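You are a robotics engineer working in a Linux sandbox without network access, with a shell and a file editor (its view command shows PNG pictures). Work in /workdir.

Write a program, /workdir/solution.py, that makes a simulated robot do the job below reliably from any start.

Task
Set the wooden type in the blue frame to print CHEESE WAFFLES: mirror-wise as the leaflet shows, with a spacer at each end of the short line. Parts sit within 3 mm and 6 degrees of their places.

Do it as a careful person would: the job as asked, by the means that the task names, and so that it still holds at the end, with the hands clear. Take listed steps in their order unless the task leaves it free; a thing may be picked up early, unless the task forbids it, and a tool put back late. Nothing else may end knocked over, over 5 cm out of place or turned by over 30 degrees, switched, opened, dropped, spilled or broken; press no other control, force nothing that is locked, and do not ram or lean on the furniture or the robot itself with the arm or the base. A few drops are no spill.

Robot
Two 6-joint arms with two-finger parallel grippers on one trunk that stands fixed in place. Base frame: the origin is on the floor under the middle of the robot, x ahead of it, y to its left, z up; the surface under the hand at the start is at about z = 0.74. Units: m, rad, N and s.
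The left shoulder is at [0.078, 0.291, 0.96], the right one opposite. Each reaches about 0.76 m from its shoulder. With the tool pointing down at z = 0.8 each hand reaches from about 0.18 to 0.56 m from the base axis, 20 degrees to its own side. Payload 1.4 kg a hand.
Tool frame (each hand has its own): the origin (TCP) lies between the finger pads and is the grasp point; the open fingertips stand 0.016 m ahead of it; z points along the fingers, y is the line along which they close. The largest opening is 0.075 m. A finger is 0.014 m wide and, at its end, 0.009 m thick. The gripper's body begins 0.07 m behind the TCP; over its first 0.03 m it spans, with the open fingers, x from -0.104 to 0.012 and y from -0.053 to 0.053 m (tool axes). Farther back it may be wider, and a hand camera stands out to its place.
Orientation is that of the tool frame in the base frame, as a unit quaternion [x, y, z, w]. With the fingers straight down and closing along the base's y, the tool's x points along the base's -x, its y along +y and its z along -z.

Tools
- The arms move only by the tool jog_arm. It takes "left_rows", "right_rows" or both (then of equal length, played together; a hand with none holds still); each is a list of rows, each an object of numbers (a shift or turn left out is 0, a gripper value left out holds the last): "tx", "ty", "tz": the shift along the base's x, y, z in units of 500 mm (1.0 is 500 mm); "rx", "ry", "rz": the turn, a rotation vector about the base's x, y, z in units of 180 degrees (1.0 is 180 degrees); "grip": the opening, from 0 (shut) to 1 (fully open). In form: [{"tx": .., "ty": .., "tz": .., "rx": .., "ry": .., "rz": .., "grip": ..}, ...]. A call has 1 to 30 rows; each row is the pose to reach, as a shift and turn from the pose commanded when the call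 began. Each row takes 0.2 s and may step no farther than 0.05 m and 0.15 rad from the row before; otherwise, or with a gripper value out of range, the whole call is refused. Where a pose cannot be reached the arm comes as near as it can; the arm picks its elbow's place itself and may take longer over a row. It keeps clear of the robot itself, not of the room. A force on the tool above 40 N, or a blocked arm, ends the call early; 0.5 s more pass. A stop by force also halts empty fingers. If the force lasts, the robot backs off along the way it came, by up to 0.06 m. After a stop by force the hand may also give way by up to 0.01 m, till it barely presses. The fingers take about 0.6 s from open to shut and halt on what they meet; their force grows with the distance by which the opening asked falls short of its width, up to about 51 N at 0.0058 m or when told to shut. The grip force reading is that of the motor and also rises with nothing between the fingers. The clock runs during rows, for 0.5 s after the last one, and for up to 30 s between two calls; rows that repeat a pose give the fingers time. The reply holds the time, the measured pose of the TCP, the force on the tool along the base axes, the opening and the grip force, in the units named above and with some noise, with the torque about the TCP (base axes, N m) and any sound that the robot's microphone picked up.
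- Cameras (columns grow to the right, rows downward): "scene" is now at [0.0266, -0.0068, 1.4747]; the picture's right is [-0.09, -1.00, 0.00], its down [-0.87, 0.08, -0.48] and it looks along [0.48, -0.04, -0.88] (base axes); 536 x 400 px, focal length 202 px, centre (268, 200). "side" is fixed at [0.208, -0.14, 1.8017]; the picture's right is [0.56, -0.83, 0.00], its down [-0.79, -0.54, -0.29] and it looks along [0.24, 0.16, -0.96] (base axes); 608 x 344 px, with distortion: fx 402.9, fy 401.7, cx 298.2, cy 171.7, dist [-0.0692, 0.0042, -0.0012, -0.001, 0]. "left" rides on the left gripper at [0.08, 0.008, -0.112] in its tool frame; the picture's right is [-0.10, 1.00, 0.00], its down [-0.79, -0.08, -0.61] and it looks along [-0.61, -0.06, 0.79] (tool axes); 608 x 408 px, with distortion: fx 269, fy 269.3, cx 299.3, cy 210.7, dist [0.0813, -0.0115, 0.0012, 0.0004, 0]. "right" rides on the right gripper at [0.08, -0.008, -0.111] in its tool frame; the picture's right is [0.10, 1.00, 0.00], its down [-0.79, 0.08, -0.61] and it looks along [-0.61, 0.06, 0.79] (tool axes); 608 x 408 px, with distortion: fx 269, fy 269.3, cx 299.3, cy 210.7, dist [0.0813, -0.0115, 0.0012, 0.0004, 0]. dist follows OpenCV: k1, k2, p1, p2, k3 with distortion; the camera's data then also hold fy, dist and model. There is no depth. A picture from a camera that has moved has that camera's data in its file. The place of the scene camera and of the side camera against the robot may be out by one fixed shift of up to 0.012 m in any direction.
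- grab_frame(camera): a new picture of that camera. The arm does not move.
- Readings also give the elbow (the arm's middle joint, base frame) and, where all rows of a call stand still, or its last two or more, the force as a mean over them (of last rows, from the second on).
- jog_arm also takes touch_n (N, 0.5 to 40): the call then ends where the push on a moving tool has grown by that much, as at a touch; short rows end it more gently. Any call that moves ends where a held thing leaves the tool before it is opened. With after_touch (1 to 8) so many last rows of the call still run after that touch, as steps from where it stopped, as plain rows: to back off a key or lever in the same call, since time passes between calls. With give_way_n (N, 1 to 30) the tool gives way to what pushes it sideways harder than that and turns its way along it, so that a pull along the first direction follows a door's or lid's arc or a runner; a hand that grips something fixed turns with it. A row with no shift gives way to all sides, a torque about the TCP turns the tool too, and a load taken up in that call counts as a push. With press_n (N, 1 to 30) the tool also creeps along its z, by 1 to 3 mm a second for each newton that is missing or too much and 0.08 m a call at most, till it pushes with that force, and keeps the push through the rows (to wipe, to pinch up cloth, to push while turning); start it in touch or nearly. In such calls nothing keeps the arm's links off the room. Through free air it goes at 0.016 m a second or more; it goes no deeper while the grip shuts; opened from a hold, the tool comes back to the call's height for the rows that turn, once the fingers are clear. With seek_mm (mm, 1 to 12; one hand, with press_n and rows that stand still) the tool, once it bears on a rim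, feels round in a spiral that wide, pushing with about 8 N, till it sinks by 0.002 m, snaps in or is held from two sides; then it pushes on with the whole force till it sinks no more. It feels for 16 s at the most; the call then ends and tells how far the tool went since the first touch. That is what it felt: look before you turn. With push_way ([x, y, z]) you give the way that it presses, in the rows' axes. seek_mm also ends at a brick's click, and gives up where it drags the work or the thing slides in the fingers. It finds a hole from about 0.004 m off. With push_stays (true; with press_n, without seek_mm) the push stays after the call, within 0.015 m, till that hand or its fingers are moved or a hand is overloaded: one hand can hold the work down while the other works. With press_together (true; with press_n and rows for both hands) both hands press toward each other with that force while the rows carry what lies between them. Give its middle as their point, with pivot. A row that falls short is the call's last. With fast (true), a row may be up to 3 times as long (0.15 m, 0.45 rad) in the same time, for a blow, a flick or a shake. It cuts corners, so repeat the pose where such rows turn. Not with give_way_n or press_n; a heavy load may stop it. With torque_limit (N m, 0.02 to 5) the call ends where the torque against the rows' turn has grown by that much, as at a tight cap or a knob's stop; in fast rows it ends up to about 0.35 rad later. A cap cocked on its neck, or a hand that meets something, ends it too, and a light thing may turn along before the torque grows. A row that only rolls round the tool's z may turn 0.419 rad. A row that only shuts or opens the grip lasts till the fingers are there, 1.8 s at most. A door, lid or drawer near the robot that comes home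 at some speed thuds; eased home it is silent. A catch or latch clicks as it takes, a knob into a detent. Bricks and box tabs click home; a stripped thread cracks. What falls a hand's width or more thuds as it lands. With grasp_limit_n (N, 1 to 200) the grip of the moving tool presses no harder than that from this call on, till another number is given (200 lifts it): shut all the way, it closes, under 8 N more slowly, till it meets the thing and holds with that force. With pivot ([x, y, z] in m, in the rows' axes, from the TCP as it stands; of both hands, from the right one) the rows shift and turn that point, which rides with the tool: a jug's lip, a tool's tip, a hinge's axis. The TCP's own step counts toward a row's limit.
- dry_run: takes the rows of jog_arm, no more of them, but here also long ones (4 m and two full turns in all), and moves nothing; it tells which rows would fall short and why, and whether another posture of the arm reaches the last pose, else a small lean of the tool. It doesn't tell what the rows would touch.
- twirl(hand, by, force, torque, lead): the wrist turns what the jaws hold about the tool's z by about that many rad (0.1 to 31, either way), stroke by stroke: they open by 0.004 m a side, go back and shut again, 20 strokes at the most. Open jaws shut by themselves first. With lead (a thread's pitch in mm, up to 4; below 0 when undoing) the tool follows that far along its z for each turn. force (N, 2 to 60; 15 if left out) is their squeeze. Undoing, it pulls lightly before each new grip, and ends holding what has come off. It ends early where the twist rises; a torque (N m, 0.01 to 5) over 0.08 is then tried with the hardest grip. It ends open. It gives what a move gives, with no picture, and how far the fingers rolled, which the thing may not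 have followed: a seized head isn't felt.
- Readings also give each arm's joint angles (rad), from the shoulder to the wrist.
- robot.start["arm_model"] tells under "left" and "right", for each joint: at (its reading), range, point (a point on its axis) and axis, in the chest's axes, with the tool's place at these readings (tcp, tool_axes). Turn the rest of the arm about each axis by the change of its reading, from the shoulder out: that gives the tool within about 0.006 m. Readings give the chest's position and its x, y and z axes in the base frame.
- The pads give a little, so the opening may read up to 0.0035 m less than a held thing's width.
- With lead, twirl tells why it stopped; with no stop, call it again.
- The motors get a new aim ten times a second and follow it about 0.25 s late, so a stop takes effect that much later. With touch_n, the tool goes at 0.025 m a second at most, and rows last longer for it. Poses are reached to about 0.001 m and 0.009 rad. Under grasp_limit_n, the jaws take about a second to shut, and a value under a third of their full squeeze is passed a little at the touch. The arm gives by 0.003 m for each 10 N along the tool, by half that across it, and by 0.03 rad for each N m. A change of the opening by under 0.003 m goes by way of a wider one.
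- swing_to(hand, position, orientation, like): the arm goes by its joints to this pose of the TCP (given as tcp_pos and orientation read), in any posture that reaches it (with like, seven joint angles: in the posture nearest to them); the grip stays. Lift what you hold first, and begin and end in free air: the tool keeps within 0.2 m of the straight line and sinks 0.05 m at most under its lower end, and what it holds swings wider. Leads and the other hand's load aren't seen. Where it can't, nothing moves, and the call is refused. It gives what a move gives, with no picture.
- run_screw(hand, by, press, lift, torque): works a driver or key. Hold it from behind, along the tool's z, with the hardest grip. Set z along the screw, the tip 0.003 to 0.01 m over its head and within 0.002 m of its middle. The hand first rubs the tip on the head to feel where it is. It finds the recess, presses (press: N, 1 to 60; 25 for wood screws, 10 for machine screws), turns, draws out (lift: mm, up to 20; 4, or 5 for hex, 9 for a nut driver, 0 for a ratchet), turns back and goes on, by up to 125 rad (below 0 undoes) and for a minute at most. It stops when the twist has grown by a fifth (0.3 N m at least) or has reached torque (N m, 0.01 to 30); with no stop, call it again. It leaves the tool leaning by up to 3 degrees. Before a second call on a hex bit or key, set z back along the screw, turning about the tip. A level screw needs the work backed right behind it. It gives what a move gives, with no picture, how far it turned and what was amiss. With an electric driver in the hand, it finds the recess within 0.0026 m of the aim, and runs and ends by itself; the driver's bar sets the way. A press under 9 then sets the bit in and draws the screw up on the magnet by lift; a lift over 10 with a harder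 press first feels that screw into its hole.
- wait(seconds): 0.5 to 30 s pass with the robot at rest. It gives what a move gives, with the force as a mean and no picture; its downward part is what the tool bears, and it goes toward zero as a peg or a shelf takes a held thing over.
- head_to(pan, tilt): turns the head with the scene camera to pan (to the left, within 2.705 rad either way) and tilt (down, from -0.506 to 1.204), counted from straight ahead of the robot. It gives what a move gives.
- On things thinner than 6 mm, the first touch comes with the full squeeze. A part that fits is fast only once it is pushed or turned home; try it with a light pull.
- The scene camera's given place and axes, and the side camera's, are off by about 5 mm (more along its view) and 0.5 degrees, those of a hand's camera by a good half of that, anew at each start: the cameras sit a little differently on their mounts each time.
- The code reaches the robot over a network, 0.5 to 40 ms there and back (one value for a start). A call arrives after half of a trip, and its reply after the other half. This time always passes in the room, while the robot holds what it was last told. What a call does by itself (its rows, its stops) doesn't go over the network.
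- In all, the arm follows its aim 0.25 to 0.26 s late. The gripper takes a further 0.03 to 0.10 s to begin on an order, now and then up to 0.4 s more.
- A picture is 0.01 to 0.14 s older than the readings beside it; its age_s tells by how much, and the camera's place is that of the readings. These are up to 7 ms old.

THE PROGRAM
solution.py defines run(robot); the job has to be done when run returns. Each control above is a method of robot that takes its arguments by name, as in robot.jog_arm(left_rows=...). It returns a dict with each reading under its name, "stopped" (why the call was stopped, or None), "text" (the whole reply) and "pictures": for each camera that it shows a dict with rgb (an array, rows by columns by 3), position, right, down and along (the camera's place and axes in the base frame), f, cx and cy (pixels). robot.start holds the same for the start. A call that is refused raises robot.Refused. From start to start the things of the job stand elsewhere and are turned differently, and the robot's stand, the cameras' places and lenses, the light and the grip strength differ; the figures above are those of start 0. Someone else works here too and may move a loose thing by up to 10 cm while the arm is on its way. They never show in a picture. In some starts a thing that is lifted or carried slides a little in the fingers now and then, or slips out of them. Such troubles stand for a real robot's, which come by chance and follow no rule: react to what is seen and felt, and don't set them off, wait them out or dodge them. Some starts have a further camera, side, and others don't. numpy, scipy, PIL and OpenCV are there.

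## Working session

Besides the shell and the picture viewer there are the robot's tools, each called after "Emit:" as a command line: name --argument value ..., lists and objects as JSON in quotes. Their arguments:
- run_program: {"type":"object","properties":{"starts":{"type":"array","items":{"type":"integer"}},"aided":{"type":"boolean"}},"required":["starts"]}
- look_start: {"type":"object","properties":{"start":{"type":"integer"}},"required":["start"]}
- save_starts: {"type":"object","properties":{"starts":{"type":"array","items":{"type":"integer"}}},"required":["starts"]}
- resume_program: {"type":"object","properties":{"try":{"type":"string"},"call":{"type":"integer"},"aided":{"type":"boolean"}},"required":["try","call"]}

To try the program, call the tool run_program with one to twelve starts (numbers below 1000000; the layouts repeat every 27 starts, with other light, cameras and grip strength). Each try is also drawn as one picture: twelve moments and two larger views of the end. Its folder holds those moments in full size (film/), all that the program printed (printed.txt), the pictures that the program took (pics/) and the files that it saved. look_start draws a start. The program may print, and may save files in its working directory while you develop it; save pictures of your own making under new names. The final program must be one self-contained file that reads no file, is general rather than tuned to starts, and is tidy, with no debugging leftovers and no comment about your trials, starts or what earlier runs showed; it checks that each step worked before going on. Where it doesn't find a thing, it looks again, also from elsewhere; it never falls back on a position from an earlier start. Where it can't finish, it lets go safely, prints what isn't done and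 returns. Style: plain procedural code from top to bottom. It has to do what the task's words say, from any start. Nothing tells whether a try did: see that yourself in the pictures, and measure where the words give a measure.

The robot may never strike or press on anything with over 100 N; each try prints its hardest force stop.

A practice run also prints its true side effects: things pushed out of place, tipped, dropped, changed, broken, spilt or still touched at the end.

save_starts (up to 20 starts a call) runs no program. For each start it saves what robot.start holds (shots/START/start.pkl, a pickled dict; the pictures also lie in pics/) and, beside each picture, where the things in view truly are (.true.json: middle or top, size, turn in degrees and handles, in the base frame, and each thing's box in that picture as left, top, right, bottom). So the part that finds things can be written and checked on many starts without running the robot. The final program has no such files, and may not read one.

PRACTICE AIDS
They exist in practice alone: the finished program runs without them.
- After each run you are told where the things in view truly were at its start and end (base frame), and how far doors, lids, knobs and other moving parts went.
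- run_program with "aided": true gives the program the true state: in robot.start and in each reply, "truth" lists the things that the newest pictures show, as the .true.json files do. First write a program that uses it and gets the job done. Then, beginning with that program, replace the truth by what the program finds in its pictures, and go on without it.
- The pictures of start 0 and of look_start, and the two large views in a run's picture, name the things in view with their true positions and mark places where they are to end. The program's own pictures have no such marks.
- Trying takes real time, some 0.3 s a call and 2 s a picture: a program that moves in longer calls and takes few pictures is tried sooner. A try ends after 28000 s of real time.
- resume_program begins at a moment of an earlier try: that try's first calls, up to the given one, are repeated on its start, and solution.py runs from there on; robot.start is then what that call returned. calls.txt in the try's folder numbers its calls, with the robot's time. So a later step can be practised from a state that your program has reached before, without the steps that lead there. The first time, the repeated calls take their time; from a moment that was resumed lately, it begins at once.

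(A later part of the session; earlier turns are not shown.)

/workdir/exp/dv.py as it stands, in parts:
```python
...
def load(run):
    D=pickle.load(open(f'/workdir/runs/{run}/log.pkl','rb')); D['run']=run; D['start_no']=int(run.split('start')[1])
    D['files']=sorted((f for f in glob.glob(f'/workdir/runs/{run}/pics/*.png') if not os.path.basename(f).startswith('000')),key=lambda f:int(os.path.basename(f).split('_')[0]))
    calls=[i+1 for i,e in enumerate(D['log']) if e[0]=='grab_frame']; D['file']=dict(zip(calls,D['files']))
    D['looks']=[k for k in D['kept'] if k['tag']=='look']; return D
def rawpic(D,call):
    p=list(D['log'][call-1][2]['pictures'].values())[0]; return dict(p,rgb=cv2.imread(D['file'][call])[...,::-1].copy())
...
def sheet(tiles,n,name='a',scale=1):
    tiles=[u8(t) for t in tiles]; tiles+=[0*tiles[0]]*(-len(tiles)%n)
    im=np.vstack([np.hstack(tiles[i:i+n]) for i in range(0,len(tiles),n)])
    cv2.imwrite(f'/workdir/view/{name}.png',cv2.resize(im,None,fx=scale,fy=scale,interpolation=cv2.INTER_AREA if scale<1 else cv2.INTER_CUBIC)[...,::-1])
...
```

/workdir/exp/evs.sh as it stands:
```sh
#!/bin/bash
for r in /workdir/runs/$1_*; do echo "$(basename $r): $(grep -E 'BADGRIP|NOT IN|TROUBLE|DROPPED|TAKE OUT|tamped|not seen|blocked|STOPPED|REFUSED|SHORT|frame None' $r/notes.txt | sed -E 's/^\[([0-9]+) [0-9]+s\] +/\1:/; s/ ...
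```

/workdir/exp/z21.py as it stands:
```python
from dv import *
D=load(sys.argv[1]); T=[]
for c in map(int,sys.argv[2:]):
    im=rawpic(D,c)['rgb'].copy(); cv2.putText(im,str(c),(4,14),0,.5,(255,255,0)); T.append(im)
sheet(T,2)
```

Emit:
run_program --starts '[702,703,705,706,708,709,710,711,713,715,716,719]'

```text
start 702: the program ran to its end; ended at 969 s after 521 calls; force stops 0; side effects: none; picture: runs/037_start702/film.png
truly, at the start (base frame, m): type frame middle [0.381, -0.034, 0.751], turned 95.0 degrees; letter c block middle [0.538, -0.233, 0.752], turned 70.0 degrees; letter h block middle [0.544, -0.376, 0.752], turned -35.0 degrees; letter e block middle [0.28, 0.204, 0.752], turned 179.0 degrees; letter e block middle [0.375, -0.265, 0.757], turned 109.0 degrees; letter s block middle [0.487, -0.134, 0.752], turned -71.0 degrees; letter e block middle [0.577, 0.172, 0.752], turned -176.0 degrees; letter w block middle [0.281, 0.0, 0.752], turned 74.0 degrees; letter a block middle [0.507, 0.03, 0.752], turned -62.0 degrees; letter f block middle [0.327, -0.249, 0.757], turned -84.0 degrees; letter f block middle [0.322, 0.31, 0.752], turned 3.0 degrees; letter l block middle [0.543, -0.168, 0.752], turned -62.0 degrees; letter e block middle [0.598, 0.232, 0.752], turned 172.0 degrees; letter s block middle [0.499, -0.026, 0.752], turned -162.0 degrees; metal spacer middle [0.288, -0.082, 0.75], turned -156.0 degrees; metal spacer middle [0.319, 0.147, 0.755], turned -3.0 degrees
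truly, at the end (base frame, m): type frame middle [0.381, -0.034, 0.751], turned 95.0 degrees; letter c block middle [0.413, -0.087, 0.764], turned -85.0 degrees; letter h block middle [0.411, -0.065, 0.764], turned 95.0 degrees; letter e block middle [0.35, 0.006, 0.764], turned -85.0 degrees; letter e block middle [0.409, -0.043, 0.764], turned -85.0 degrees; letter s block middle [0.405, 0.0, 0.764], turned 95.0 degrees; letter e block middle [0.407, -0.021, 0.764], turned -85.0 degrees; letter w block middle [0.36, -0.103, 0.764], turned -85.0 degrees; letter a block middle [0.358, -0.081, 0.764], turned -85.0 degrees; letter f block middle [0.356, -0.059, 0.764], turned -85.0 degrees; letter f block middle [0.354, -0.037, 0.764], turned -85.0 degrees; letter l block middle [0.352, -0.015, 0.764], turned -85.0 degrees; letter e block middle [0.403, 0.022, 0.764], turned -85.0 degrees; letter s block middle [0.348, 0.028, 0.764], turned -85.0 degrees; metal spacer middle [0.414, -0.104, 0.762], turned -85.0 degrees; metal spacer middle [0.401, 0.04, 0.762], turned -85.0 degrees
Both lines are set.

start 703: the program ran to its end; ended at 1149 s after 612 calls; force stops 0; side effects: none; picture: runs/037_start703/film.png
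truly, at the start (base frame, m): type frame middle [0.438, -0.107, 0.751], turned -91.0 degrees; letter c block middle [0.601, -0.115, 0.752], turned 33.0 degrees; letter h block middle [0.557, -0.497, 0.752], turned -24.0 degrees; letter e block middle [0.327, 0.054, 0.752], turned 80.0 degrees; letter e block middle [0.473, -0.488, 0.752], turned 37.0 degrees; letter s block middle [0.445, -0.326, 0.757], turned -4.0 degrees; letter e block middle [0.547, 0.013, 0.752], turned -101.0 degrees; letter w block middle [0.607, 0.214, 0.752], turned -145.0 degrees; letter a block middle [0.468, 0.318, 0.752], turned 179.0 degrees; letter f block middle [0.345, -0.469, 0.752], turned 57.0 degrees; letter f block middle [0.597, 0.108, 0.752], turned 8.0 degrees; letter l block middle [0.649, -0.31, 0.752], turned -35.0 degrees; letter e block middle [0.547, -0.197, 0.752], turned 41.0 degrees; letter s block middle [0.623, -0.171, 0.752], turned 158.0 degrees; metal spacer middle [0.341, -0.194, 0.75], turned -153.0 degrees; metal spacer middle [0.417, 0.081, 0.755], turned 174.0 degrees
truly, at the end (base frame, m): type frame middle [0.438, -0.107, 0.751], turned -91.0 degrees; letter c block middle [0.464, -0.164, 0.764], turned -91.0 degrees; letter h block middle [0.464, -0.142, 0.764], turned 89.0 degrees; letter e block middle [0.466, -0.054, 0.764], turned -91.0 degrees; letter e block middle [0.465, -0.12, 0.764], turned -91.0 degrees; letter s block middle [0.466, -0.076, 0.764], turned 89.0 degrees; letter e block middle [0.412, -0.064, 0.764], turned -91.0 degrees; letter w block middle [0.41, -0.174, 0.764], turned -91.0 degrees; letter a block middle [0.41, -0.152, 0.764], turned -91.0 degrees; letter f block middle [0.41, -0.13, 0.764], turned -91.0 degrees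; letter f block middle [0.411, -0.108, 0.764], turned -91.0 degrees; letter l block middle [0.411, -0.086, 0.764], turned -91.0 degrees; letter e block middle [0.465, -0.098, 0.764], turned -91.0 degrees; letter s block middle [0.412, -0.042, 0.764], turned 89.0 degrees; metal spacer middle [0.464, -0.18, 0.762], turned 89.0 degrees; metal spacer middle [0.466, -0.037, 0.762], turned 89.0 degrees
Both lines are set.

start 705: the program ran to its end; ended at 1068 s after 590 calls; force stops 0; side effects: none; picture: runs/037_start705/film.png
truly, at the start (base frame, m): type frame middle [0.45, -0.114, 0.751], turned -89.0 degrees; letter c block middle [0.348, -0.49, 0.752], turned -102.0 degrees; letter h block middle [0.438, -0.319, 0.757], turned 70.0 degrees; letter e block middle [0.324, -0.006, 0.752], turned -119.0 degrees; letter e block middle [0.606, -0.338, 0.752], turned -23.0 degrees; letter s block middle [0.354, -0.162, 0.752], turned 98.0 degrees; letter e block middle [0.601, 0.031, 0.752], turned -125.0 degrees; letter w block middle [0.612, 0.092, 0.752], turned 67.0 degrees; letter a block middle [0.476, 0.303, 0.752], turned 138.0 degrees; letter f block middle [0.582, -0.113, 0.752], turned 12.0 degrees; letter f block middle [0.42, 0.084, 0.757], turned -21.0 degrees; letter l block middle [0.59, -0.169, 0.752], turned 106.0 degrees; letter e block middle [0.318, 0.145, 0.752], turned 175.0 degrees; letter s block middle [0.32, -0.236, 0.752], turned 171.0 degrees; metal spacer middle [0.342, -0.09, 0.75], turned -112.0 degrees; metal spacer middle [0.564, 0.122, 0.75], turned 175.0 degrees
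truly, at the end (base frame, m): type frame middle [0.45, -0.114, 0.751], turned -89.0 degrees; letter c block middle [0.478, -0.17, 0.764], turned -89.0 degrees; letter h block middle [0.477, -0.148, 0.764], turned 91.0 degrees; letter e block middle [0.477, -0.126, 0.764], turned -89.0 degrees; letter e block middle [0.477, -0.104, 0.764], turned -89.0 degrees; letter s block middle [0.477, -0.082, 0.764], turned -89.0 degrees; letter e block middle [0.422, -0.071, 0.764], turned -89.0 degrees; letter w block middle [0.423, -0.181, 0.764], turned -89.0 degrees; letter a block middle [0.423, -0.159, 0.764], turned -89.0 degrees; letter f block middle [0.423, -0.115, 0.764], turned -89.0 degrees; letter f block middle [0.423, -0.137, 0.764], turned -89.0 degrees; letter l block middle [0.422, -0.093, 0.764], turned -89.0 degrees; letter e block middle [0.476, -0.059, 0.764], turned -89.0 degrees; letter s block middle [0.422, -0.049, 0.764], turned -89.0 degrees; metal spacer middle [0.477, -0.186, 0.762], turned 91.0 degrees; metal spacer middle [0.476, -0.043, 0.762], turned 91.0 degrees
Both lines are set.

start 706: the program ran to its end; ended at 1025 s after 558 calls; force stops 0; side effects: none; picture: runs/037_start706/film.png
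truly, at the start (base frame, m): type frame middle [0.425, -0.01, 0.751], turned 12.0 degrees; letter c block middle [0.383, -0.353, 0.752], turned 87.0 degrees; letter h block middle [0.533, -0.121, 0.752], turned 90.0 degrees; letter e block middle [0.516, 0.358, 0.752], turned 19.0 degrees; letter e block middle [0.378, -0.203, 0.757], turned 98.0 degrees; letter s block middle [0.387, -0.256, 0.757], turned 42.0 degrees; letter e block middle [0.515, 0.102, 0.752], turned -60.0 degrees; letter w block middle [0.349, 0.214, 0.757], turned 165.0 degrees; letter a block middle [0.405, 0.225, 0.757], turned 86.0 degrees; letter f block middle [0.62, -0.31, 0.752], turned 164.0 degrees; letter f block middle [0.319, 0.379, 0.752], turned -179.0 degrees; letter l block middle [0.343, -0.426, 0.752], turned 142.0 degrees; letter e block middle [0.464, 0.099, 0.752], turned 53.0 degrees; letter s block middle [0.463, -0.23, 0.757], turned 22.0 degrees; metal spacer middle [0.283, -0.009, 0.75], turned -169.0 degrees; metal spacer middle [0.666, 0.327, 0.75], turned -95.0 degrees
truly, at the end (base frame, m): type frame middle [0.425, -0.01, 0.751], turned 12.0 degrees; letter c block middle [0.376, -0.048, 0.764], turned -168.0 degrees; letter h block middle [0.397, -0.043, 0.764], turned -168.0 degrees; letter e block middle [0.483, -0.025, 0.764], turned -168.0 degrees; letter e block middle [0.419, -0.039, 0.764], turned -168.0 degrees; letter s block middle [0.483, 0.03, 0.764], turned 12.0 degrees; letter e block middle [0.461, 0.025, 0.764], turned -168.0 degrees; letter w block middle [0.354, 0.003, 0.764], turned -168.0 degrees; letter a block middle [0.375, 0.007, 0.764], turned -168.0 degrees; letter f block middle [0.418, 0.016, 0.764], turned -168.0 degrees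; letter f block middle [0.397, 0.012, 0.764], turned -168.0 degrees; letter l block middle [0.44, 0.021, 0.764], turned -168.0 degrees; letter e block middle [0.44, -0.034, 0.764], turned -168.0 degrees; letter s block middle [0.462, -0.03, 0.764], turned 12.0 degrees; metal spacer middle [0.359, -0.051, 0.762], turned 12.0 degrees; metal spacer middle [0.499, -0.021, 0.762], turned -169.0 degrees
Both lines are set.

start 708: the program ran to its end; ended at 1291 s after 686 calls; force stops 0; side effects: none; picture: runs/037_start708/film.png
truly, at the start (base frame, m): type frame middle [0.373, 0.027, 0.751], turned -126.0 degrees; letter c block middle [0.386, -0.24, 0.757], turned -159.0 degrees; letter h block middle [0.549, -0.27, 0.752], turned 69.0 degrees; letter e block middle [0.267, 0.2, 0.752], turned -154.0 degrees; letter e block middle [0.455, -0.335, 0.752], turned -84.0 degrees; letter s block middle [0.401, -0.144, 0.757], turned -161.0 degrees; letter e block middle [0.268, 0.352, 0.752], turned -119.0 degrees; letter w block middle [0.538, 0.174, 0.752], turned -35.0 degrees; letter a block middle [0.524, -0.01, 0.752], turned 108.0 degrees; letter f block middle [0.439, -0.203, 0.757], turned -22.0 degrees; letter f block middle [0.522, 0.092, 0.752], turned -109.0 degrees; letter l block middle [0.534, -0.116, 0.752], turned 116.0 degrees; letter e block middle [0.322, 0.439, 0.752], turned -36.0 degrees; letter s block middle [0.539, -0.063, 0.752], turned -121.0 degrees; metal spacer middle [0.33, -0.19, 0.755], turned 100.0 degrees; metal spacer middle [0.566, 0.307, 0.75], turned 129.0 degrees
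truly, at the end (base frame, m): type frame middle [0.373, 0.027, 0.751], turned -126.0 degrees; letter c block middle [0.362, -0.034, 0.764], turned -126.0 degrees; letter h block middle [0.375, -0.016, 0.764], turned 54.0 degrees; letter e block middle [0.376, 0.078, 0.764], turned -126.0 degrees; letter e block middle [0.388, 0.002, 0.764], turned -126.0 degrees; letter s block middle [0.388, 0.096, 0.764], turned -126.0 degrees; letter e block middle [0.426, 0.055, 0.764], turned -126.0 degrees; letter w block middle [0.312, -0.012, 0.764], turned -126.0 degrees; letter a block middle [0.325, 0.006, 0.764], turned -126.0 degrees; letter f block middle [0.35, 0.042, 0.764], turned -126.0 degrees; letter f block middle [0.338, 0.024, 0.764], turned -126.0 degrees; letter l block middle [0.363, 0.06, 0.764], turned -126.0 degrees; letter e block middle [0.401, 0.02, 0.764], turned -126.0 degrees; letter s block middle [0.413, 0.037, 0.764], turned -126.0 degrees; metal spacer middle [0.436, 0.069, 0.762], turned 54.0 degrees; metal spacer middle [0.353, -0.048, 0.762], turned -126.0 degrees
Both lines are set.

start 709: the program ran to its end; ended at 1055 s after 579 calls; force stops 0; side effects: none; picture: runs/037_start709/film.png
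truly, at the start (base frame, m): type frame middle [0.384, -0.079, 0.751], turned -90.0 degrees; letter c block middle [0.373, -0.301, 0.757], turned -173.0 degrees; letter h block middle [0.492, -0.15, 0.752], turned 165.0 degrees; letter e block middle [0.543, -0.012, 0.752], turned 98.0 degrees; letter e block middle [0.317, -0.474, 0.752], turned 119.0 degrees; letter s block middle [0.529, -0.284, 0.752], turned 68.0 degrees; letter e block middle [0.332, 0.329, 0.752], turned 106.0 degrees; letter w block middle [0.414, 0.268, 0.752], turned -106.0 degrees; letter a block middle [0.539, 0.045, 0.752], turned 93.0 degrees; letter f block middle [0.491, -0.087, 0.752], turned -152.0 degrees; letter f block middle [0.278, 0.093, 0.752], turned -92.0 degrees; letter l block middle [0.597, -0.305, 0.752], turned -72.0 degrees; letter e block middle [0.543, 0.175, 0.752], turned 119.0 degrees; letter s block middle [0.415, -0.494, 0.752], turned -42.0 degrees; metal spacer middle [0.292, -0.165, 0.75], turned 158.0 degrees; metal spacer middle [0.537, 0.242, 0.75], turned -140.0 degrees
truly, at the end (base frame, m): type frame middle [0.384, -0.079, 0.751], turned -90.0 degrees; letter c block middle [0.411, -0.135, 0.764], turned -90.0 degrees; letter h block middle [0.411, -0.113, 0.764], turned -90.0 degrees; letter e block middle [0.357, -0.036, 0.764], turned -90.0 degrees; letter e block middle [0.411, -0.091, 0.764], turned -90.0 degrees; letter s block middle [0.357, -0.014, 0.764], turned 90.0 degrees; letter e block middle [0.411, -0.069, 0.764], turned -90.0 degrees; letter w block middle [0.357, -0.146, 0.764], turned -90.0 degrees; letter a block middle [0.357, -0.124, 0.764], turned -90.0 degrees; letter f block middle [0.357, -0.102, 0.764], turned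 -90.0 degrees; letter f block middle [0.357, -0.08, 0.764], turned -90.0 degrees; letter l block middle [0.357, -0.058, 0.764], turned -90.0 degrees; letter e block middle [0.411, -0.025, 0.764], turned -90.0 degrees; letter s block middle [0.411, -0.047, 0.764], turned 90.0 degrees; metal spacer middle [0.411, -0.008, 0.762], turned 90.0 degrees; metal spacer middle [0.411, -0.151, 0.762], turned -90.0 degrees
Both lines are set.

start 710: the program ran to its end; ended at 942 s after 517 calls; force stops 0; side effects: none; picture: runs/037_start710/film.png
truly, at the start (base frame, m): type frame middle [0.338, 0.05, 0.751], turned -90.0 degrees; letter c block middle [0.332, -0.343, 0.752], turned -171.0 degrees; letter h block middle [0.313, -0.17, 0.757], turned 120.0 degrees; letter e block middle [0.473, 0.33, 0.752], turned 56.0 degrees; letter e block middle [0.469, -0.014, 0.752], turned 102.0 degrees; letter s block middle [0.393, -0.356, 0.752], turned -157.0 degrees; letter e block middle [0.479, 0.418, 0.752], turned -174.0 degrees; letter w block middle [0.245, 0.161, 0.752], turned -132.0 degrees; letter a block middle [0.519, 0.218, 0.752], turned -144.0 degrees; letter f block middle [0.229, -0.071, 0.752], turned -171.0 degrees; letter f block middle [0.475, 0.078, 0.752], turned -61.0 degrees; letter l block middle [0.564, -0.228, 0.752], turned 114.0 degrees; letter e block middle [0.468, 0.139, 0.752], turned -26.0 degrees; letter s block middle [0.482, -0.081, 0.752], turned 96.0 degrees; metal spacer middle [0.313, -0.125, 0.755], turned -121.0 degrees; metal spacer middle [0.414, 0.336, 0.755], turned -22.0 degrees
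truly, at the end (base frame, m): type frame middle [0.338, 0.05, 0.751], turned -90.0 degrees; letter c block middle [0.365, -0.006, 0.764], turned -90.0 degrees; letter h block middle [0.365, 0.016, 0.764], turned -90.0 degrees; letter e block middle [0.311, 0.093, 0.764], turned -90.0 degrees; letter e block middle [0.365, 0.06, 0.764], turned -91.0 degrees; letter s block middle [0.365, 0.082, 0.764], turned -91.0 degrees; letter e block middle [0.365, 0.104, 0.764], turned -91.0 degrees; letter w block middle [0.311, -0.017, 0.764], turned -90.0 degrees; letter a block middle [0.311, 0.005, 0.764], turned -90.0 degrees; letter f block middle [0.311, 0.049, 0.764], turned -90.0 degrees; letter f block middle [0.311, 0.027, 0.764], turned -90.0 degrees; letter l block middle [0.311, 0.071, 0.764], turned -90.0 degrees; letter e block middle [0.365, 0.038, 0.764], turned -90.0 degrees; letter s block middle [0.311, 0.115, 0.764], turned 90.0 degrees; metal spacer middle [0.365, -0.023, 0.762], turned -90.0 degrees; metal spacer middle [0.365, 0.12, 0.762], turned -91.0 degrees
Both lines are set.

start 711: the program ran to its end; ended at 1133 s after 605 calls; force stops 0; side effects: none; picture: runs/037_start711/film.png
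truly, at the start (base frame, m): type frame middle [0.486, -0.06, 0.751], turned -87.0 degrees; letter c block middle [0.642, -0.007, 0.752], turned -135.0 degrees; letter h block middle [0.612, -0.457, 0.752], turned -178.0 degrees; letter e block middle [0.395, -0.059, 0.752], turned 179.0 degrees; letter e block middle [0.39, -0.161, 0.752], turned -32.0 degrees; letter s block middle [0.57, -0.416, 0.752], turned 79.0 degrees; letter e block middle [0.455, 0.34, 0.752], turned 133.0 degrees; letter w block middle [0.385, 0.021, 0.752], turned 117.0 degrees; letter a block middle [0.666, 0.111, 0.752], turned -6.0 degrees; letter f block middle [0.51, -0.226, 0.757], turned -35.0 degrees; letter f block middle [0.564, 0.324, 0.752], turned -129.0 degrees; letter l block middle [0.608, -0.116, 0.752], turned -10.0 degrees; letter e block middle [0.381, 0.209, 0.752], turned -178.0 degrees; letter s block middle [0.517, -0.282, 0.757], turned -21.0 degrees; metal spacer middle [0.449, -0.273, 0.755], turned -156.0 degrees; metal spacer middle [0.675, 0.217, 0.75], turned -82.0 degrees
truly, at the end (base frame, m): type frame middle [0.486, -0.06, 0.751], turned -87.0 degrees; letter c block middle [0.515, -0.114, 0.764], turned -87.0 degrees; letter h block middle [0.514, -0.092, 0.764], turned -88.0 degrees; letter e block middle [0.513, -0.07, 0.764], turned -88.0 degrees; letter e block middle [0.512, -0.048, 0.764], turned -88.0 degrees; letter s block middle [0.455, 0.004, 0.764], turned -87.0 degrees; letter e block middle [0.457, -0.018, 0.764], turned -87.0 degrees; letter w block middle [0.462, -0.128, 0.764], turned -87.0 degrees; letter a block middle [0.461, -0.106, 0.764], turned -87.0 degrees; letter f block middle [0.459, -0.084, 0.764], turned -87.0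 degrees; letter f block middle [0.459, -0.062, 0.764], turned -87.0 degrees; letter l block middle [0.458, -0.04, 0.764], turned -87.0 degrees; letter e block middle [0.51, -0.004, 0.764], turned -88.0 degrees; letter s block middle [0.511, -0.026, 0.764], turned 92.0 degrees; metal spacer middle [0.516, -0.131, 0.762], turned 93.0 degrees; metal spacer middle [0.509, 0.012, 0.762], turned -88.0 degrees
Both lines are set.

start 713: the program ran to its end; ended at 2429 s after 1173 calls; force stops 0; side effects: none; picture: runs/037_start713/film.png
truly, at the start (base frame, m): type frame middle [0.385, -0.118, 0.751], turned -86.0 degrees; letter c block middle [0.509, -0.017, 0.752], turned 69.0 degrees; letter h block middle [0.282, -0.16, 0.752], turned 123.0 degrees; letter e block middle [0.501, -0.166, 0.752], turned -138.0 degrees; letter e block middle [0.273, -0.429, 0.752], turned 118.0 degrees; letter s block middle [0.386, -0.39, 0.757], turned -19.0 degrees; letter e block middle [0.28, -0.019, 0.752], turned -19.0 degrees; letter w block middle [0.281, 0.182, 0.752], turned 179.0 degrees; letter a block middle [0.552, -0.12, 0.752], turned -144.0 degrees; letter f block middle [0.336, -0.492, 0.752], turned 122.0 degrees; letter f block middle [0.273, 0.084, 0.752], turned -52.0 degrees; letter l block middle [0.513, -0.457, 0.752], turned -51.0 degrees; letter e block middle [0.387, 0.078, 0.757], turned -175.0 degrees; letter s block middle [0.525, -0.345, 0.752], turned -10.0 degrees; metal spacer middle [0.286, -0.219, 0.75], turned 134.0 degrees; metal spacer middle [0.614, 0.264, 0.75], turned 96.0 degrees
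truly, at the end (base frame, m): type frame middle [0.385, -0.118, 0.751], turned -86.0 degrees; letter c block middle [0.416, -0.172, 0.764], turned -86.0 degrees; letter h block middle [0.414, -0.15, 0.764], turned -86.0 degrees; letter e block middle [0.412, -0.128, 0.764], turned -86.0 degrees; letter e block middle [0.471, -0.042, 0.752], turned 106.0 degrees; letter s block middle [0.409, -0.084, 0.764], turned 94.0 degrees; letter e block middle [0.407, -0.062, 0.764], turned -86.0 degrees; letter w block middle [0.363, -0.187, 0.764], turned -86.0 degrees; letter a block middle [0.361, -0.165, 0.764], turned -86.0 degrees; letter f block middle [0.359, -0.143, 0.764], turned -85.0 degrees; letter f block middle [0.357, -0.121, 0.764], turned -85.0 degrees; letter l block middle [0.487, -0.105, 0.751], turned 107.0 degrees; letter e block middle [0.411, -0.106, 0.764], turned -86.0 degrees; letter s block middle [0.348, 0.092, 0.757], turned -179.0 degrees; metal spacer middle [0.418, -0.188, 0.762], turned 94.0 degrees; metal spacer middle [0.406, -0.045, 0.762], turned -85.0 degrees
Not set, or not seen to sit right: L (place 5 of WAFFLES), E (place 6 of WAFFLES), S (place 7 of WAFFLES)

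start 715: the program ran to its end; ended at 1178 s after 639 calls; force stops 0; side effects: none; picture: runs/037_start715/film.png
truly, at the start (base frame, m): type frame middle [0.438, 0.039, 0.751], turned -91.0 degrees; letter c block middle [0.599, -0.334, 0.752], turned 2.0 degrees; letter h block middle [0.605, -0.04, 0.752], turned 131.0 degrees; letter e block middle [0.441, 0.354, 0.752], turned 172.0 degrees; letter e block middle [0.396, -0.19, 0.757], turned 47.0 degrees; letter s block middle [0.488, -0.406, 0.752], turned -14.0 degrees; letter e block middle [0.337, 0.088, 0.752], turned -73.0 degrees; letter w block middle [0.562, 0.412, 0.752], turned -148.0 degrees; letter a block middle [0.426, 0.199, 0.757], turned 176.0 degrees; letter f block middle [0.606, -0.226, 0.752], turned 144.0 degrees; letter f block middle [0.342, 0.022, 0.752], turned -161.0 degrees; letter l block middle [0.543, 0.046, 0.752], turned -150.0 degrees; letter e block middle [0.322, 0.18, 0.752], turned 37.0 degrees; letter s block middle [0.611, 0.103, 0.752], turned 29.0 degrees; metal spacer middle [0.477, -0.224, 0.755], turned -47.0 degrees; metal spacer middle [0.628, 0.247, 0.75], turned 93.0 degrees
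truly, at the end (base frame, m): type frame middle [0.438, 0.038, 0.751], turned -91.0 degrees; letter c block middle [0.464, -0.018, 0.764], turned -91.0 degrees; letter h block middle [0.464, 0.004, 0.764], turned -91.0 degrees; letter e block middle [0.465, 0.048, 0.764], turned -92.0 degrees; letter e block middle [0.466, 0.092, 0.764], turned -92.0 degrees; letter s block middle [0.466, 0.07, 0.764], turned 88.0 degrees; letter e block middle [0.465, 0.026, 0.764], turned -91.0 degrees; letter w block middle [0.41, -0.028, 0.764], turned -91.0 degrees; letter a block middle [0.41, -0.006, 0.764], turned -91.0 degrees; letter f block middle [0.411, 0.016, 0.764], turned -91.0 degrees; letter f block middle [0.411, 0.038, 0.764], turned -91.0 degrees; letter l block middle [0.412, 0.06, 0.764], turned -91.0 degrees; letter e block middle [0.412, 0.082, 0.764], turned -91.0 degrees; letter s block middle [0.412, 0.104, 0.764], turned -91.0 degrees; metal spacer middle [0.463, -0.035, 0.762], turned 89.0 degrees; metal spacer middle [0.467, 0.108, 0.762], turned -92.0 degrees
Both lines are set.

start 716: the program ran to its end; ended at 1126 s after 632 calls; force stops 0; side effects: none; picture: runs/037_start716/film.png
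truly, at the start (base frame, m): type frame middle [0.432, -0.151, 0.751], turned -92.0 degrees; letter c block middle [0.422, -0.554, 0.752], turned 77.0 degrees; letter h block middle [0.428, -0.427, 0.757], turned -150.0 degrees; letter e block middle [0.426, 0.066, 0.757], turned 12.0 degrees; letter e block middle [0.57, -0.412, 0.752], turned 12.0 degrees; letter s block middle [0.487, -0.587, 0.752], turned -98.0 degrees; letter e block middle [0.459, 0.247, 0.752], turned 177.0 degrees; letter w block middle [0.593, 0.042, 0.752], turned -36.0 degrees; letter a block middle [0.392, 0.225, 0.752], turned -46.0 degrees; letter f block middle [0.571, -0.197, 0.752], turned 51.0 degrees; letter f block middle [0.546, 0.225, 0.752], turned 89.0 degrees; letter l block middle [0.594, -0.264, 0.752], turned 151.0 degrees; letter e block middle [0.327, -0.046, 0.752], turned -176.0 degrees; letter s block middle [0.551, -0.134, 0.752], turned 165.0 degrees; metal spacer middle [0.386, -0.368, 0.755], turned 61.0 degrees; metal spacer middle [0.618, -0.037, 0.75], turned -89.0 degrees
truly, at the end (base frame, m): type frame middle [0.432, -0.151, 0.751], turned -92.0 degrees; letter c block middle [0.457, -0.208, 0.764], turned -92.0 degrees; letter h block middle [0.457, -0.186, 0.764], turned -92.0 degrees; letter e block middle [0.459, -0.142, 0.764], turned -92.0 degrees; letter e block middle [0.406, -0.107, 0.764], turned -92.0 degrees; letter s block middle [0.46, -0.12, 0.764], turned 88.0 degrees; letter e block middle [0.461, -0.098, 0.764], turned -92.0 degrees; letter w block middle [0.402, -0.217, 0.764], turned -92.0 degrees; letter a block middle [0.403, -0.195, 0.764], turned -92.0 degrees; letter f block middle [0.405, -0.151, 0.764], turned -92.0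 degrees; letter f block middle [0.404, -0.173, 0.764], turned -92.0 degrees; letter l block middle [0.406, -0.129, 0.764], turned -92.0 degrees; letter e block middle [0.458, -0.164, 0.764], turned -92.0 degrees; letter s block middle [0.407, -0.085, 0.764], turned -92.0 degrees; metal spacer middle [0.456, -0.225, 0.762], turned 88.0 degrees; metal spacer middle [0.461, -0.081, 0.762], turned 88.0 degrees
Both lines are set.

start 719: the program ran to its end; ended at 1020 s after 557 calls; force stops 0; side effects: none; picture: runs/037_start719/film.png
truly, at the start (base frame, m): type frame middle [0.362, -0.188, 0.751], turned 82.0 degrees; letter c block middle [0.377, -0.379, 0.757], turned 82.0 degrees; letter h block middle [0.513, -0.236, 0.752], turned -117.0 degrees; letter e block middle [0.242, -0.175, 0.752], turned 140.0 degrees; letter e block middle [0.262, -0.533, 0.752], turned 131.0 degrees; letter s block middle [0.504, -0.116, 0.752], turned 167.0 degrees; letter e block middle [0.627, 0.14, 0.752], turned 3.0 degrees; letter w block middle [0.302, 0.034, 0.757], turned -120.0 degrees; letter a block middle [0.535, 0.153, 0.752], turned -140.0 degrees; letter f block middle [0.305, -0.36, 0.757], turned 84.0 degrees; letter f block middle [0.383, 0.095, 0.757], turned -129.0 degrees; letter l block middle [0.495, -0.477, 0.752], turned 114.0 degrees; letter e block middle [0.491, -0.015, 0.752], turned 130.0 degrees; letter s block middle [0.53, -0.355, 0.752], turned 68.0 degrees; metal spacer middle [0.262, -0.245, 0.75], turned -27.0 degrees; metal spacer middle [0.317, 0.256, 0.75], turned 41.0 degrees
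truly, at the end (base frame, m): type frame middle [0.362, -0.188, 0.751], turned 82.0 degrees; letter c block middle [0.381, -0.247, 0.764], turned -98.0 degrees; letter h block middle [0.384, -0.226, 0.764], turned -98.0 degrees; letter e block middle [0.39, -0.182, 0.764], turned -98.0 degrees; letter e block middle [0.387, -0.204, 0.764], turned -98.0 degrees; letter s block middle [0.344, -0.12, 0.764], turned -98.0 degrees; letter e block middle [0.341, -0.142, 0.764], turned -98.0 degrees; letter w block middle [0.326, -0.251, 0.764], turned -98.0 degrees; letter a block middle [0.329, -0.229, 0.764], turned -98.0 degrees; letter f block middle [0.332, -0.207, 0.764], turned -98.0 degrees; letter f block middle [0.335, -0.186, 0.764], turned -98.0 degrees; letter l block middle [0.338, -0.164, 0.764], turned -98.0 degrees; letter e block middle [0.396, -0.138, 0.764], turned -99.0 degrees; letter s block middle [0.393, -0.16, 0.764], turned -98.0 degrees; metal spacer middle [0.399, -0.122, 0.762], turned 81.0 degrees; metal spacer middle [0.379, -0.264, 0.762], turned -98.0 degrees
Both lines are set.
```

```bash
cd /workdir; exp/evs.sh 037; grep -n "PLAN L" runs/037_start713/notes.txt | head; awk '/PLAN L/{f=1} f{print; n++} n>90{exit}' runs/037_start713/notes.txt | cut -c1-200
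```

```text
037_start702: 
037_start703: 316:BADGRIP;325:not seen W ;366:NOT IN;
037_start705: 
037_start706: 310:NOT IN;316:NOT IN;324:NOT IN;330:TROUBLE;
037_start708: 99:NOT IN;107:NOT IN;115:NOT IN;121:TROUBLE;218:NOT IN;226:NOT IN;234:NOT IN;240:TROUBLE;284:NOT IN;292:NOT IN;315:BADGRIP;362:NOT IN;370:NOT IN;387:not seen _ ;391:not seen _ ;416:TROUBLE;436:NOT IN;468:NOT IN;476:NOT IN;507:NOT IN;515:NOT IN;523:NOT IN;529:TROUBLE;
037_start709: 453:BADGRIP;
037_start710: 80:BADGRIP;258:not seen _ ;451:NOT IN;
037_start711: 
037_start713: 411:not seen L ;525:TAKE OUT S (place 7 of WAFFLES);549:TAKE OUT E (place 6 of WAFFLES);570:TAKE OUT L (place 5 of WAFFLES);588:not seen L ;636:TROUBLE;677:TROUBLE;717:TROUBLE;764:not seen L ;807:TROUBLE;847:TROUBLE;887:TROUBLE;927:TROUBLE;967:TROUBLE;1007:TROUBLE;1045:TROUBLE;1085:TROUBLE;1127:TROUBLE;1169:TROUBLE;
037_start715: 620:frame None;
037_start716: 225:blocked ;228:blocked ;231:blocked ;234:blocked ;235:BADGRIP;547:frame None;
037_start719: 302:not seen _ ;449:frame None;
237:[405 716s] PLAN L right True 0.2315 [0. 0.] 0.0315 [ 0.2975 -0.2588]
239:[408 720s] PLAN L right True 0.5815 [0. 0.] 0.0315 [ 0.291  -0.2587]
242:[417 734s] PLAN L right False 1.0484 [-11.   0.] 0.14 [ 0.4935 -0.4713]
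250:[432 762s] PLAN L right True 0.0315 [0. 0.] 0.0315 [ 0.4108 -0.4805]
519:[585 1048s] PLAN L right True 0.0315 [0. 0.] 0.0315 [ 0.475 -0.115]
568:[757 1449s] PLAN L right True 0.2315 [0. 0.] 0.0315 [ 0.3038 -0.267 ]
570:[761 1458s] PLAN L right True 0.5815 [0. 0.] 0.0315 [ 0.2916 -0.2585]
[405 716s] PLAN L right True 0.2315 [0. 0.] 0.0315 [ 0.2975 -0.2588]
[408 720s]   pinpoint 0.85 [   -6.     0.    -9. -1579.]
[408 720s] PLAN L right True 0.5815 [0. 0.] 0.0315 [ 0.291  -0.2587]
[411 724s] not seen L [ 0.291  -0.2587  0.745 ]
[417 734s] map 
[417 734s] PLAN L right False 1.0484 [-11.   0.] 0.14 [ 0.4935 -0.4713]
[420 742s]   pinpoint 0.94 [ 3. -2. -3. 24.]
[421 744s]    settle [ 1.4 -2.   0.7 -9.  -5.7  0.8]
[422 745s]    settle [ 0.8  0.2  0.4  2.6 -3.9 -2.5]
[425 748s]   gripped 26.8 [ 1.   0.1  0.6  2.3 -4.6 -2.5]
[429 758s]    pressed 2 [  7.5  -3.3   1.9 -11.4 -21.9  10.1]
[429 758s]   put [  7.5  -3.3   1.9 -11.4 -21.9  10.1] [ 0.4189 -0.4841  0.74  ]
[430 759s]   let go [ 0.2 -0.1 -0.2  0.   0.  -0. ]
[432 762s] PLAN L right True 0.0315 [0. 0.] 0.0315 [ 0.4108 -0.4805]
[435 768s]   pinpoint 0.94 [-1. -3.  1.  2.]
[436 770s]    settle [-0.1 -0.8  3.6 -4.5 -9.7  1.3]
[437 771s]    settle [-0.8 -0.9 -0.1 -3.9  4.1 -1.7]
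[438 773s]    settle [ 0.1 -1.   0.7 -5.4 -2.7 -1.7]
[441 777s]   gripped 26.6 [ 0.1 -0.9  0.1 -5.6 -3.  -1.7]
[445 784s]   held 0.89 [-3.  -0.1 -3.9 -8.7 25.1 -8.7]
[445 784s]   frame [-0.4  1.5 -1.  -2.6  1.5 -2.9]
[446 788s]    edge -3.4 -6.4 8.5
[447 790s]    edge -3.7 -2.7 -5.8
[448 792s]    edge -2.7 1.0 -4.5
[449 796s]    edge -1.9 0.7 -7.6
[450 797s]    edge -2.6 -1.1 -8.2
[451 800s]    edge 4.1 -0.2 -4.3
[452 801s]    edge 2.3 -2.0 -6.7
[453 802s]   let go [ 0.1 -0.1  0.  -0.8 -0.6 -0. ]
[456 806s]   in place L 0.95 -1.0 0.2
[456 806s] PLAN E right False 0.9993 [0. 0.] 0.1 [ 0.2531 -0.4349]
[459 813s]   pinpoint 0.94 [ 1.  0. -4. 37.]
[460 815s]    settle [ 0.4  0.2 -0.5 -1.8 -7.8 -3.3]
[461 817s]    settle [ 1.6 -1.   0.9 -4.5 -7.9  1.1]
[464 821s]   gripped 20.7 [ 1.4 -1.   0.7 -4.1 -7.   3.1]
[468 830s]    pressed 2 [ 1.9 -2.3 -0.4 -2.9 -3.8  7.2]
[468 830s]   put [ 1.9 -2.3 -0.4 -2.9 -3.8  7.2] [ 0.3003 -0.4836  0.74  ]
[469 831s]   let go [ 0.1 -0.1 -0.4 -0.3 -0.4  0. ]
[471 835s] PLAN E right True 0.0315 [0. 0.] 0.0315 [ 0.2983 -0.4813]
[474 839s]   pinpoint 0.94 [-4. -0. -3.  6.]
[475 841s]    settle [ 0.4 -1.2 -0.8 -4.8 -4.1  8.5]
[476 842s]    settle [ 0.6  0.7  0.5 -2.7 -2.   4.5]
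[479 846s]   gripped 27.0 [ 0.6  0.7  0.5 -2.7 -2.   4.5]
[483 854s]   held 0.83 [  1.3  -0.3  -0.4 -13.6  -9.1   4.1]
[483 854s]   frame [ 0.4 -0.1 -1.4 -1.7  0.8  0. ]
[484 857s]    edge -1.6 -0.6 2.5
[485 859s]    edge -3.9 -0.7 -8.2
[486 861s]    edge -3.9 0.4 -7.5
[487 865s]    edge -2.5 1.2 -9.0
[488 867s]    edge -3.6 -0.9 -9.0
[489 869s]    edge 1.6 0.5 -8.2
[490 871s]    edge -1.6 -1.1 -8.7
[491 872s]   let go [-0.6 -0.5 -0.4 -1.4  1.5 -0. ]
[494 876s]   in place E 0.95 -1.6 0.2
[494 876s] PLAN S right True 0.4023 [-24.   0.] 0.294 [ 0.5085 -0.3601]
[497 880s]   pinpoint 0.96 [ 1.  3. -2. 24.]
[498 882s]    settle [ 2.5 -0.6  1.8 -1.  -7.3 -0.8]
[499 883s]    settle [ 1.1 -0.4 -0.6 -0.4 -2.  -0.8]
[502 887s]   gripped 26.5 [ 1.1 -0.4 -0.6 -0.4 -2.  -0.8]
[506 893s]   held 0.96 [-1.1  0.1 -1.3  7.6 11.  -9.9]
[506 893s]   frame [-0.  -0.7 -1.3 -5.3 -1.1 -0.5]
[507 897s]    edge -0.1 -2.9 3.8
[508 899s]    edge -2.2 -2.0 -8.8
[509 901s]    edge -3.4 0.8 -9.3
[510 905s]    edge -2.3 1.7 -10.7
[511 907s]    edge -2.5 -0.2 -11.1
[512 909s]    edge -1.9 0.7 -11.2
[513 911s]    edge -3.9 -0.1 -10.4
[514 912s]   let go [-0. -0. -0. -0.  0.  0.]
[517 916s]   in place S 0.93 -0.4 -0.2
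[519 919s]   in place _ 0.9 -0.4 0.7
[519 919s]   in place C 0.95 0.8 -0.4
[519 919s]   in place H 0.96 0.6 0.0
[519 919s]   in place E 0.96 0.4 -0.2
[519 919s]   in place E 0.96 0.4 -0.2
[519 919s]   in place S 0.96 0.6 0.2
[519 919s]   in place E 0.96 0.6 0.0
[519 919s]   in place _ 0.9 0.8 0.4
[519 919s]   in place W 0.93 0.4 -0.4
[519 919s]   in place A 0.95 0.6 0.4
[519 919s]   in place F 0.96 0.4 0.2
[519 919s]   in place F 0.95 0.4 0.0
[519 919s]   in place L 0.54 6.6 -6.4
[519 919s]   in place E 0.95 -0.8 0.4
[519 919s]   in place S 0.96 -0.6 0.0
[519 919s] PROOF [ 0.7 -0.4  0.  -0.2 -0.2  0.2  0.   0.4 -0.4  0.4  0.2  0.   nan  0.4  0. ]
[521 922s]   in place _ 0.9 -0.8 0.2
[521 922s]   in place C 0.94 0.0 -0.6
[521 922s]   in place H 0.92 0.0 0.0
[521 922s]   in place E 0.94 -0.2 -0.4
[521 922s]   in place E 0.95 -0.2 -0.4
```

```bash
cd /workdir; sed -n '/^\[521 /,/^\[640 /p' runs/037_start713/notes.txt | grep -v "in place [_CHWAF]" | cut -c1-200 | head -70; cd exp; python3 z21.py 037_start713 456 494 517 519
```

```text
[521 922s]   in place E 0.94 -0.2 -0.4
[521 922s]   in place E 0.95 -0.2 -0.4
[521 922s]   in place S 0.96 0.2 0.0
[521 922s]   in place E 0.97 0.0 -0.2
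[521 922s]   in place L 0.55 5.8 -7.0
[521 922s]   in place E 0.96 -1.2 0.4
[521 922s]   in place S 0.97 -1.0 -0.2
[521 922s] PROOF [ 0.2 -0.6  0.  -0.4 -0.4  0.  -0.2  0.5 -0.4  0.2  0.2  0.   nan  0.4 -0.2]
[523 926s]   in place E 0.94 0.0 -0.2
[523 926s]   in place E 0.93 0.0 -0.2
[523 926s]   in place S 0.95 0.2 0.2
[523 926s]   in place E 0.94 0.2 0.0
[523 926s]   in place L 0.53 6.2 -6.6
[523 926s]   in place E 0.95 -1.0 0.4
[523 926s]   in place S 0.94 -0.8 0.0
[523 926s] PROOF [ 0.1 -0.3 -0.1 -0.3 -0.3  0.1 -0.1  0.2 -0.3  0.5  0.3  0.1  nan  0.3 -0.1]
[525 930s]   in place E 0.94 -0.2 -0.4
[525 930s]   in place E 0.95 -0.2 -0.4
[525 930s]   in place S 0.96 0.2 0.0
[525 930s]   in place E 0.96 0.0 -0.2
[525 930s]   in place L 0.54 6.0 -6.8
[525 930s]   in place E 0.96 -1.2 0.4
[525 930s]   in place S 0.97 -1.0 -0.2
[525 930s] PROOF [ 0.3 -0.4  0.  -0.4 -0.4  0.  -0.2  0.5 -0.6  0.2  0.2  0.   nan  0.4 -0.2]
[525 930s] TAKE OUT S (place 7 of WAFFLES)
[528 939s]    settle [-1.3  1.8 -0.   4.8  5.5  3.1]
[529 940s]    settle [-1.2  1.8  2.3  1.4  3.1  1.1]
[530 942s]    settle [ 1.5 -0.8  1.4 -8.5 -9.3  1.1]
[537 954s]    pressed 2 [  2.3  -3.2   0.2 -13.5  -5.5  -3.1]
[537 954s]   put [  2.3  -3.2   0.2 -13.5  -5.5  -3.1] [0.3481 0.0852 0.745 ]
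[538 956s]   let go [ 0.2 -0.1 -0.4 -0.3 -0.5  0. ]
[543 965s]   in place E 0.93 0.0 0.0
[543 965s]   in place E 0.94 0.0 -0.2
[543 965s]   in place S 0.95 0.2 0.2
[543 965s]   in place E 0.95 0.4 0.0
[543 965s]   in place L 0.55 6.0 -7.2
[543 965s]   in place E 0.48 -9.4 -5.4
[543 965s] PROOF [ 0.  -0.2  0.2 -0.  -0.2  0.2 -0.   0.2 -0.2  0.2  0.2 -0.   nan  nan]
[545 970s]   in place E 0.55 -0.6 -0.4
[545 970s]   in place E 0.95 -0.4 -0.4
[545 970s]   in place S 0.96 -0.2 0.2
[545 970s]   in place E 0.96 -0.4 0.0
[545 970s]   in place L 0.53 5.0 -7.0
[545 970s]   in place E 0.75 -7.6 -4.6
[545 970s] PROOF [ 0.2  nan  nan  nan -0.4  0.2  0.   0.3 -0.6  0.   0.   0.   nan  nan]
[547 975s]   in place E 0.93 0.0 -0.2
[547 975s]   in place E 0.93 0.0 -0.2
[547 975s]   in place S 0.95 0.2 0.2
[547 975s]   in place E 0.94 0.0 0.0
[547 975s]   in place L 0.53 6.2 -7.0
[547 975s]   in place E 0.44 -9.4 -5.2
[547 975s] PROOF [ 0.4 -0.2  0.  -0.2 -0.2  0.2  0.   0.2 -0.2  0.4  0.   0.   nan  nan]
[549 980s]   in place E 0.58 -0.6 -0.2
[549 980s]   in place E 0.95 -0.4 -0.4
[549 980s]   in place S 0.96 0.0 0.2
[549 980s]   in place E 0.96 -0.2 0.0
[549 980s]   in place L 0.51 5.2 -7.2
[549 980s]   in place E 0.76 -7.6 -4.6
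[549 980s] PROOF [ 0.1  nan  nan  nan -0.4  0.2  0.   0.1 -0.6  0.   0.  -0.2  nan  nan]
[549 980s] TAKE OUT E (place 6 of WAFFLES)
[551 986s]    settle [ 0.8  0.1  0.7  1.  -6.2 -6.2]
[552 988s]    settle [ 0.2  0.6  0.9  0.8  2.  -3.8]
[559 1002s]    pressed 2 [  5.2   5.1  -0.2  17.4 -16.    1. ]
[559 1002s]   put [  5.2   5.1  -0.2  17.4 -16.    1. ] [ 0.4679 -0.0364  0.74  ]
[560 1003s]   let go [-1.5 -0.8 -2.2 -2.6  4.9 -0. ]
[564 1011s]   in place E 0.93 -0.2 -0.2
[564 1011s]   in place E 0.94 -0.2 -0.2
[564 1011s]   in place S 0.95 0.0 0.2
[564 1011s]   in place E 0.94 0.0 0.0
[564 1011s]   in place L 0.54 5.8 -7.0
```

View /workdir/view/a.png

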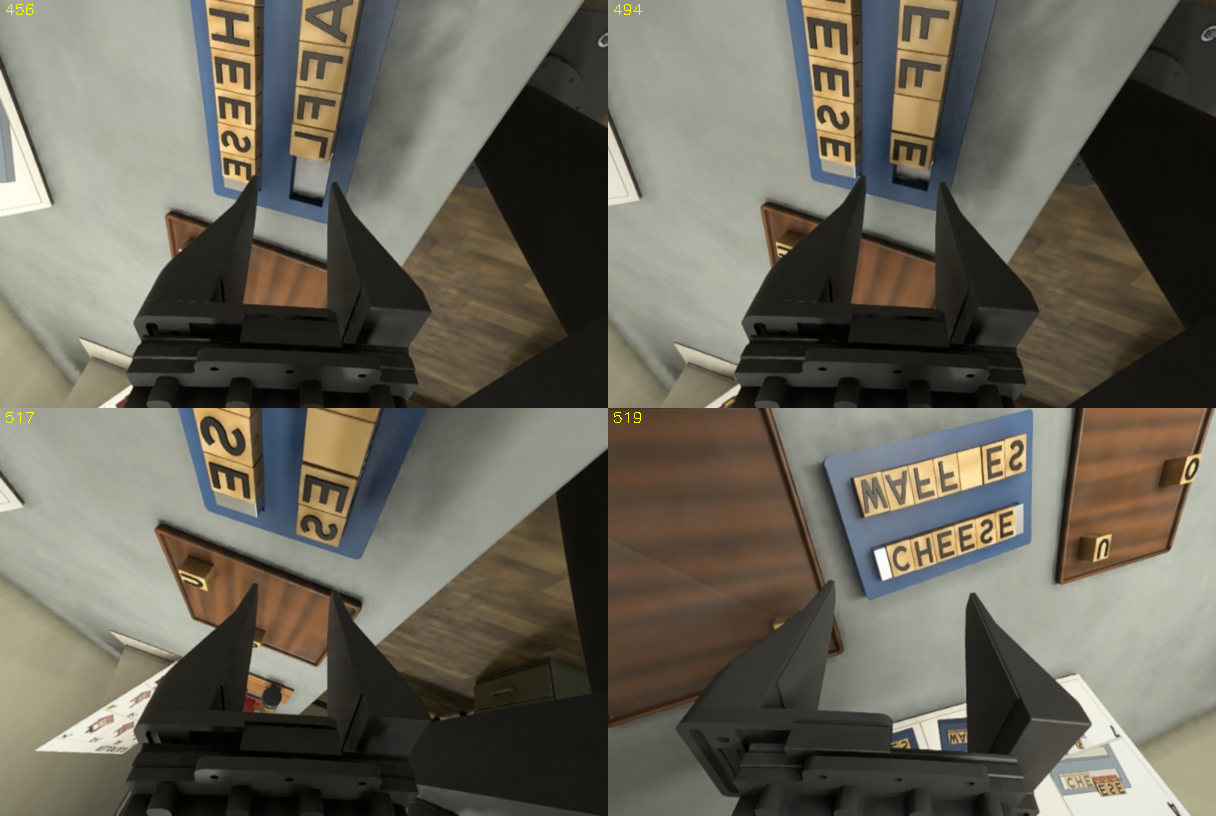

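```bash
cd /workdir/exp; python3 - <<'E'
from dv import *
D=load('037_start713'); print(sorted(D['file']).__repr__()[-900:-500]); print([c for c in sorted(D['file']) if 440<c<520])
T=[]
for c,org in ((445,(180,20)),(456,(190,20)),(483,(180,20)),(494,(190,20))):
    im=rawpic(D,c)['rgb'][org[1]:org[1]+220,org[0]:org[0]+240]; im=cv2.resize(im,None,fx=2.5,fy=2.5,interpolation=cv2.INTER_CUBIC); cv2.putText(im,str(c),(4,14),0,.5,(255,255,0)); T.append(im)
sheet(T,2)
E
sed -n 456,494p ../runs/037_start713/calls.txt | cut -c1-150
```

```text
28, 830, 833, 835, 837, 839, 841, 843, 845, 847, 850, 852, 854, 856, 858, 860, 862, 864, 866, 868, 870, 873, 875, 877, 879, 881, 883, 885, 887, 890, 892, 894, 896, 898, 900, 902, 904, 906, 908, 910, 913, 915, 917, 919, 921, 923, 925, 927, 930, 932, 934, 936, 938, 940, 942, 944, 946, 948, 950, 953, 955, 957, 959, 961, 963, 965, 967, 970, 972, 974, 976, 978, 980, 982, 984, 986, 988, 990, 993, 995, 9
[445, 456, 459, 467, 474, 483, 494, 497, 506, 517, 519]
456 806.1 s grab_frame
457 810.0 s swing_to
458 813.0 s jog_arm
459 813.0 s grab_frame
460 815.3 s jog_arm
461 816.8 s jog_arm
462 818.5 s jog_arm
463 819.8 s jog_arm
464 820.7 s jog_arm
465 822.4 s jog_arm
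466 827.6 s jog_arm
467 827.6 s grab_frame
468 830.3 s jog_arm
469 831.2 s jog_arm
470 832.9 s jog_arm
471 834.6 s jog_arm
472 835.4 s swing_to
473 838.6 s jog_arm
474 838.6 s grab_frame
475 840.8 s jog_arm
476 842.3 s jog_arm
477 844.0 s jog_arm
478 845.5 s jog_arm
479 846.4 s jog_arm
480 848.1 s jog_arm
481 852.3 s jog_arm
482 853.6 s jog_arm
483 853.6 s grab_frame
484 856.9 s jog_arm
485 859.2 s jog_arm
486 860.9 s jog_arm
487 865.0 s jog_arm
488 866.6 s jog_arm
489 869.3 s jog_arm
490 870.8 s jog_arm
491 871.7 s jog_arm
492 872.6 s jog_arm
493 875.6 s jog_arm
494 875.6 s grab_frame
```

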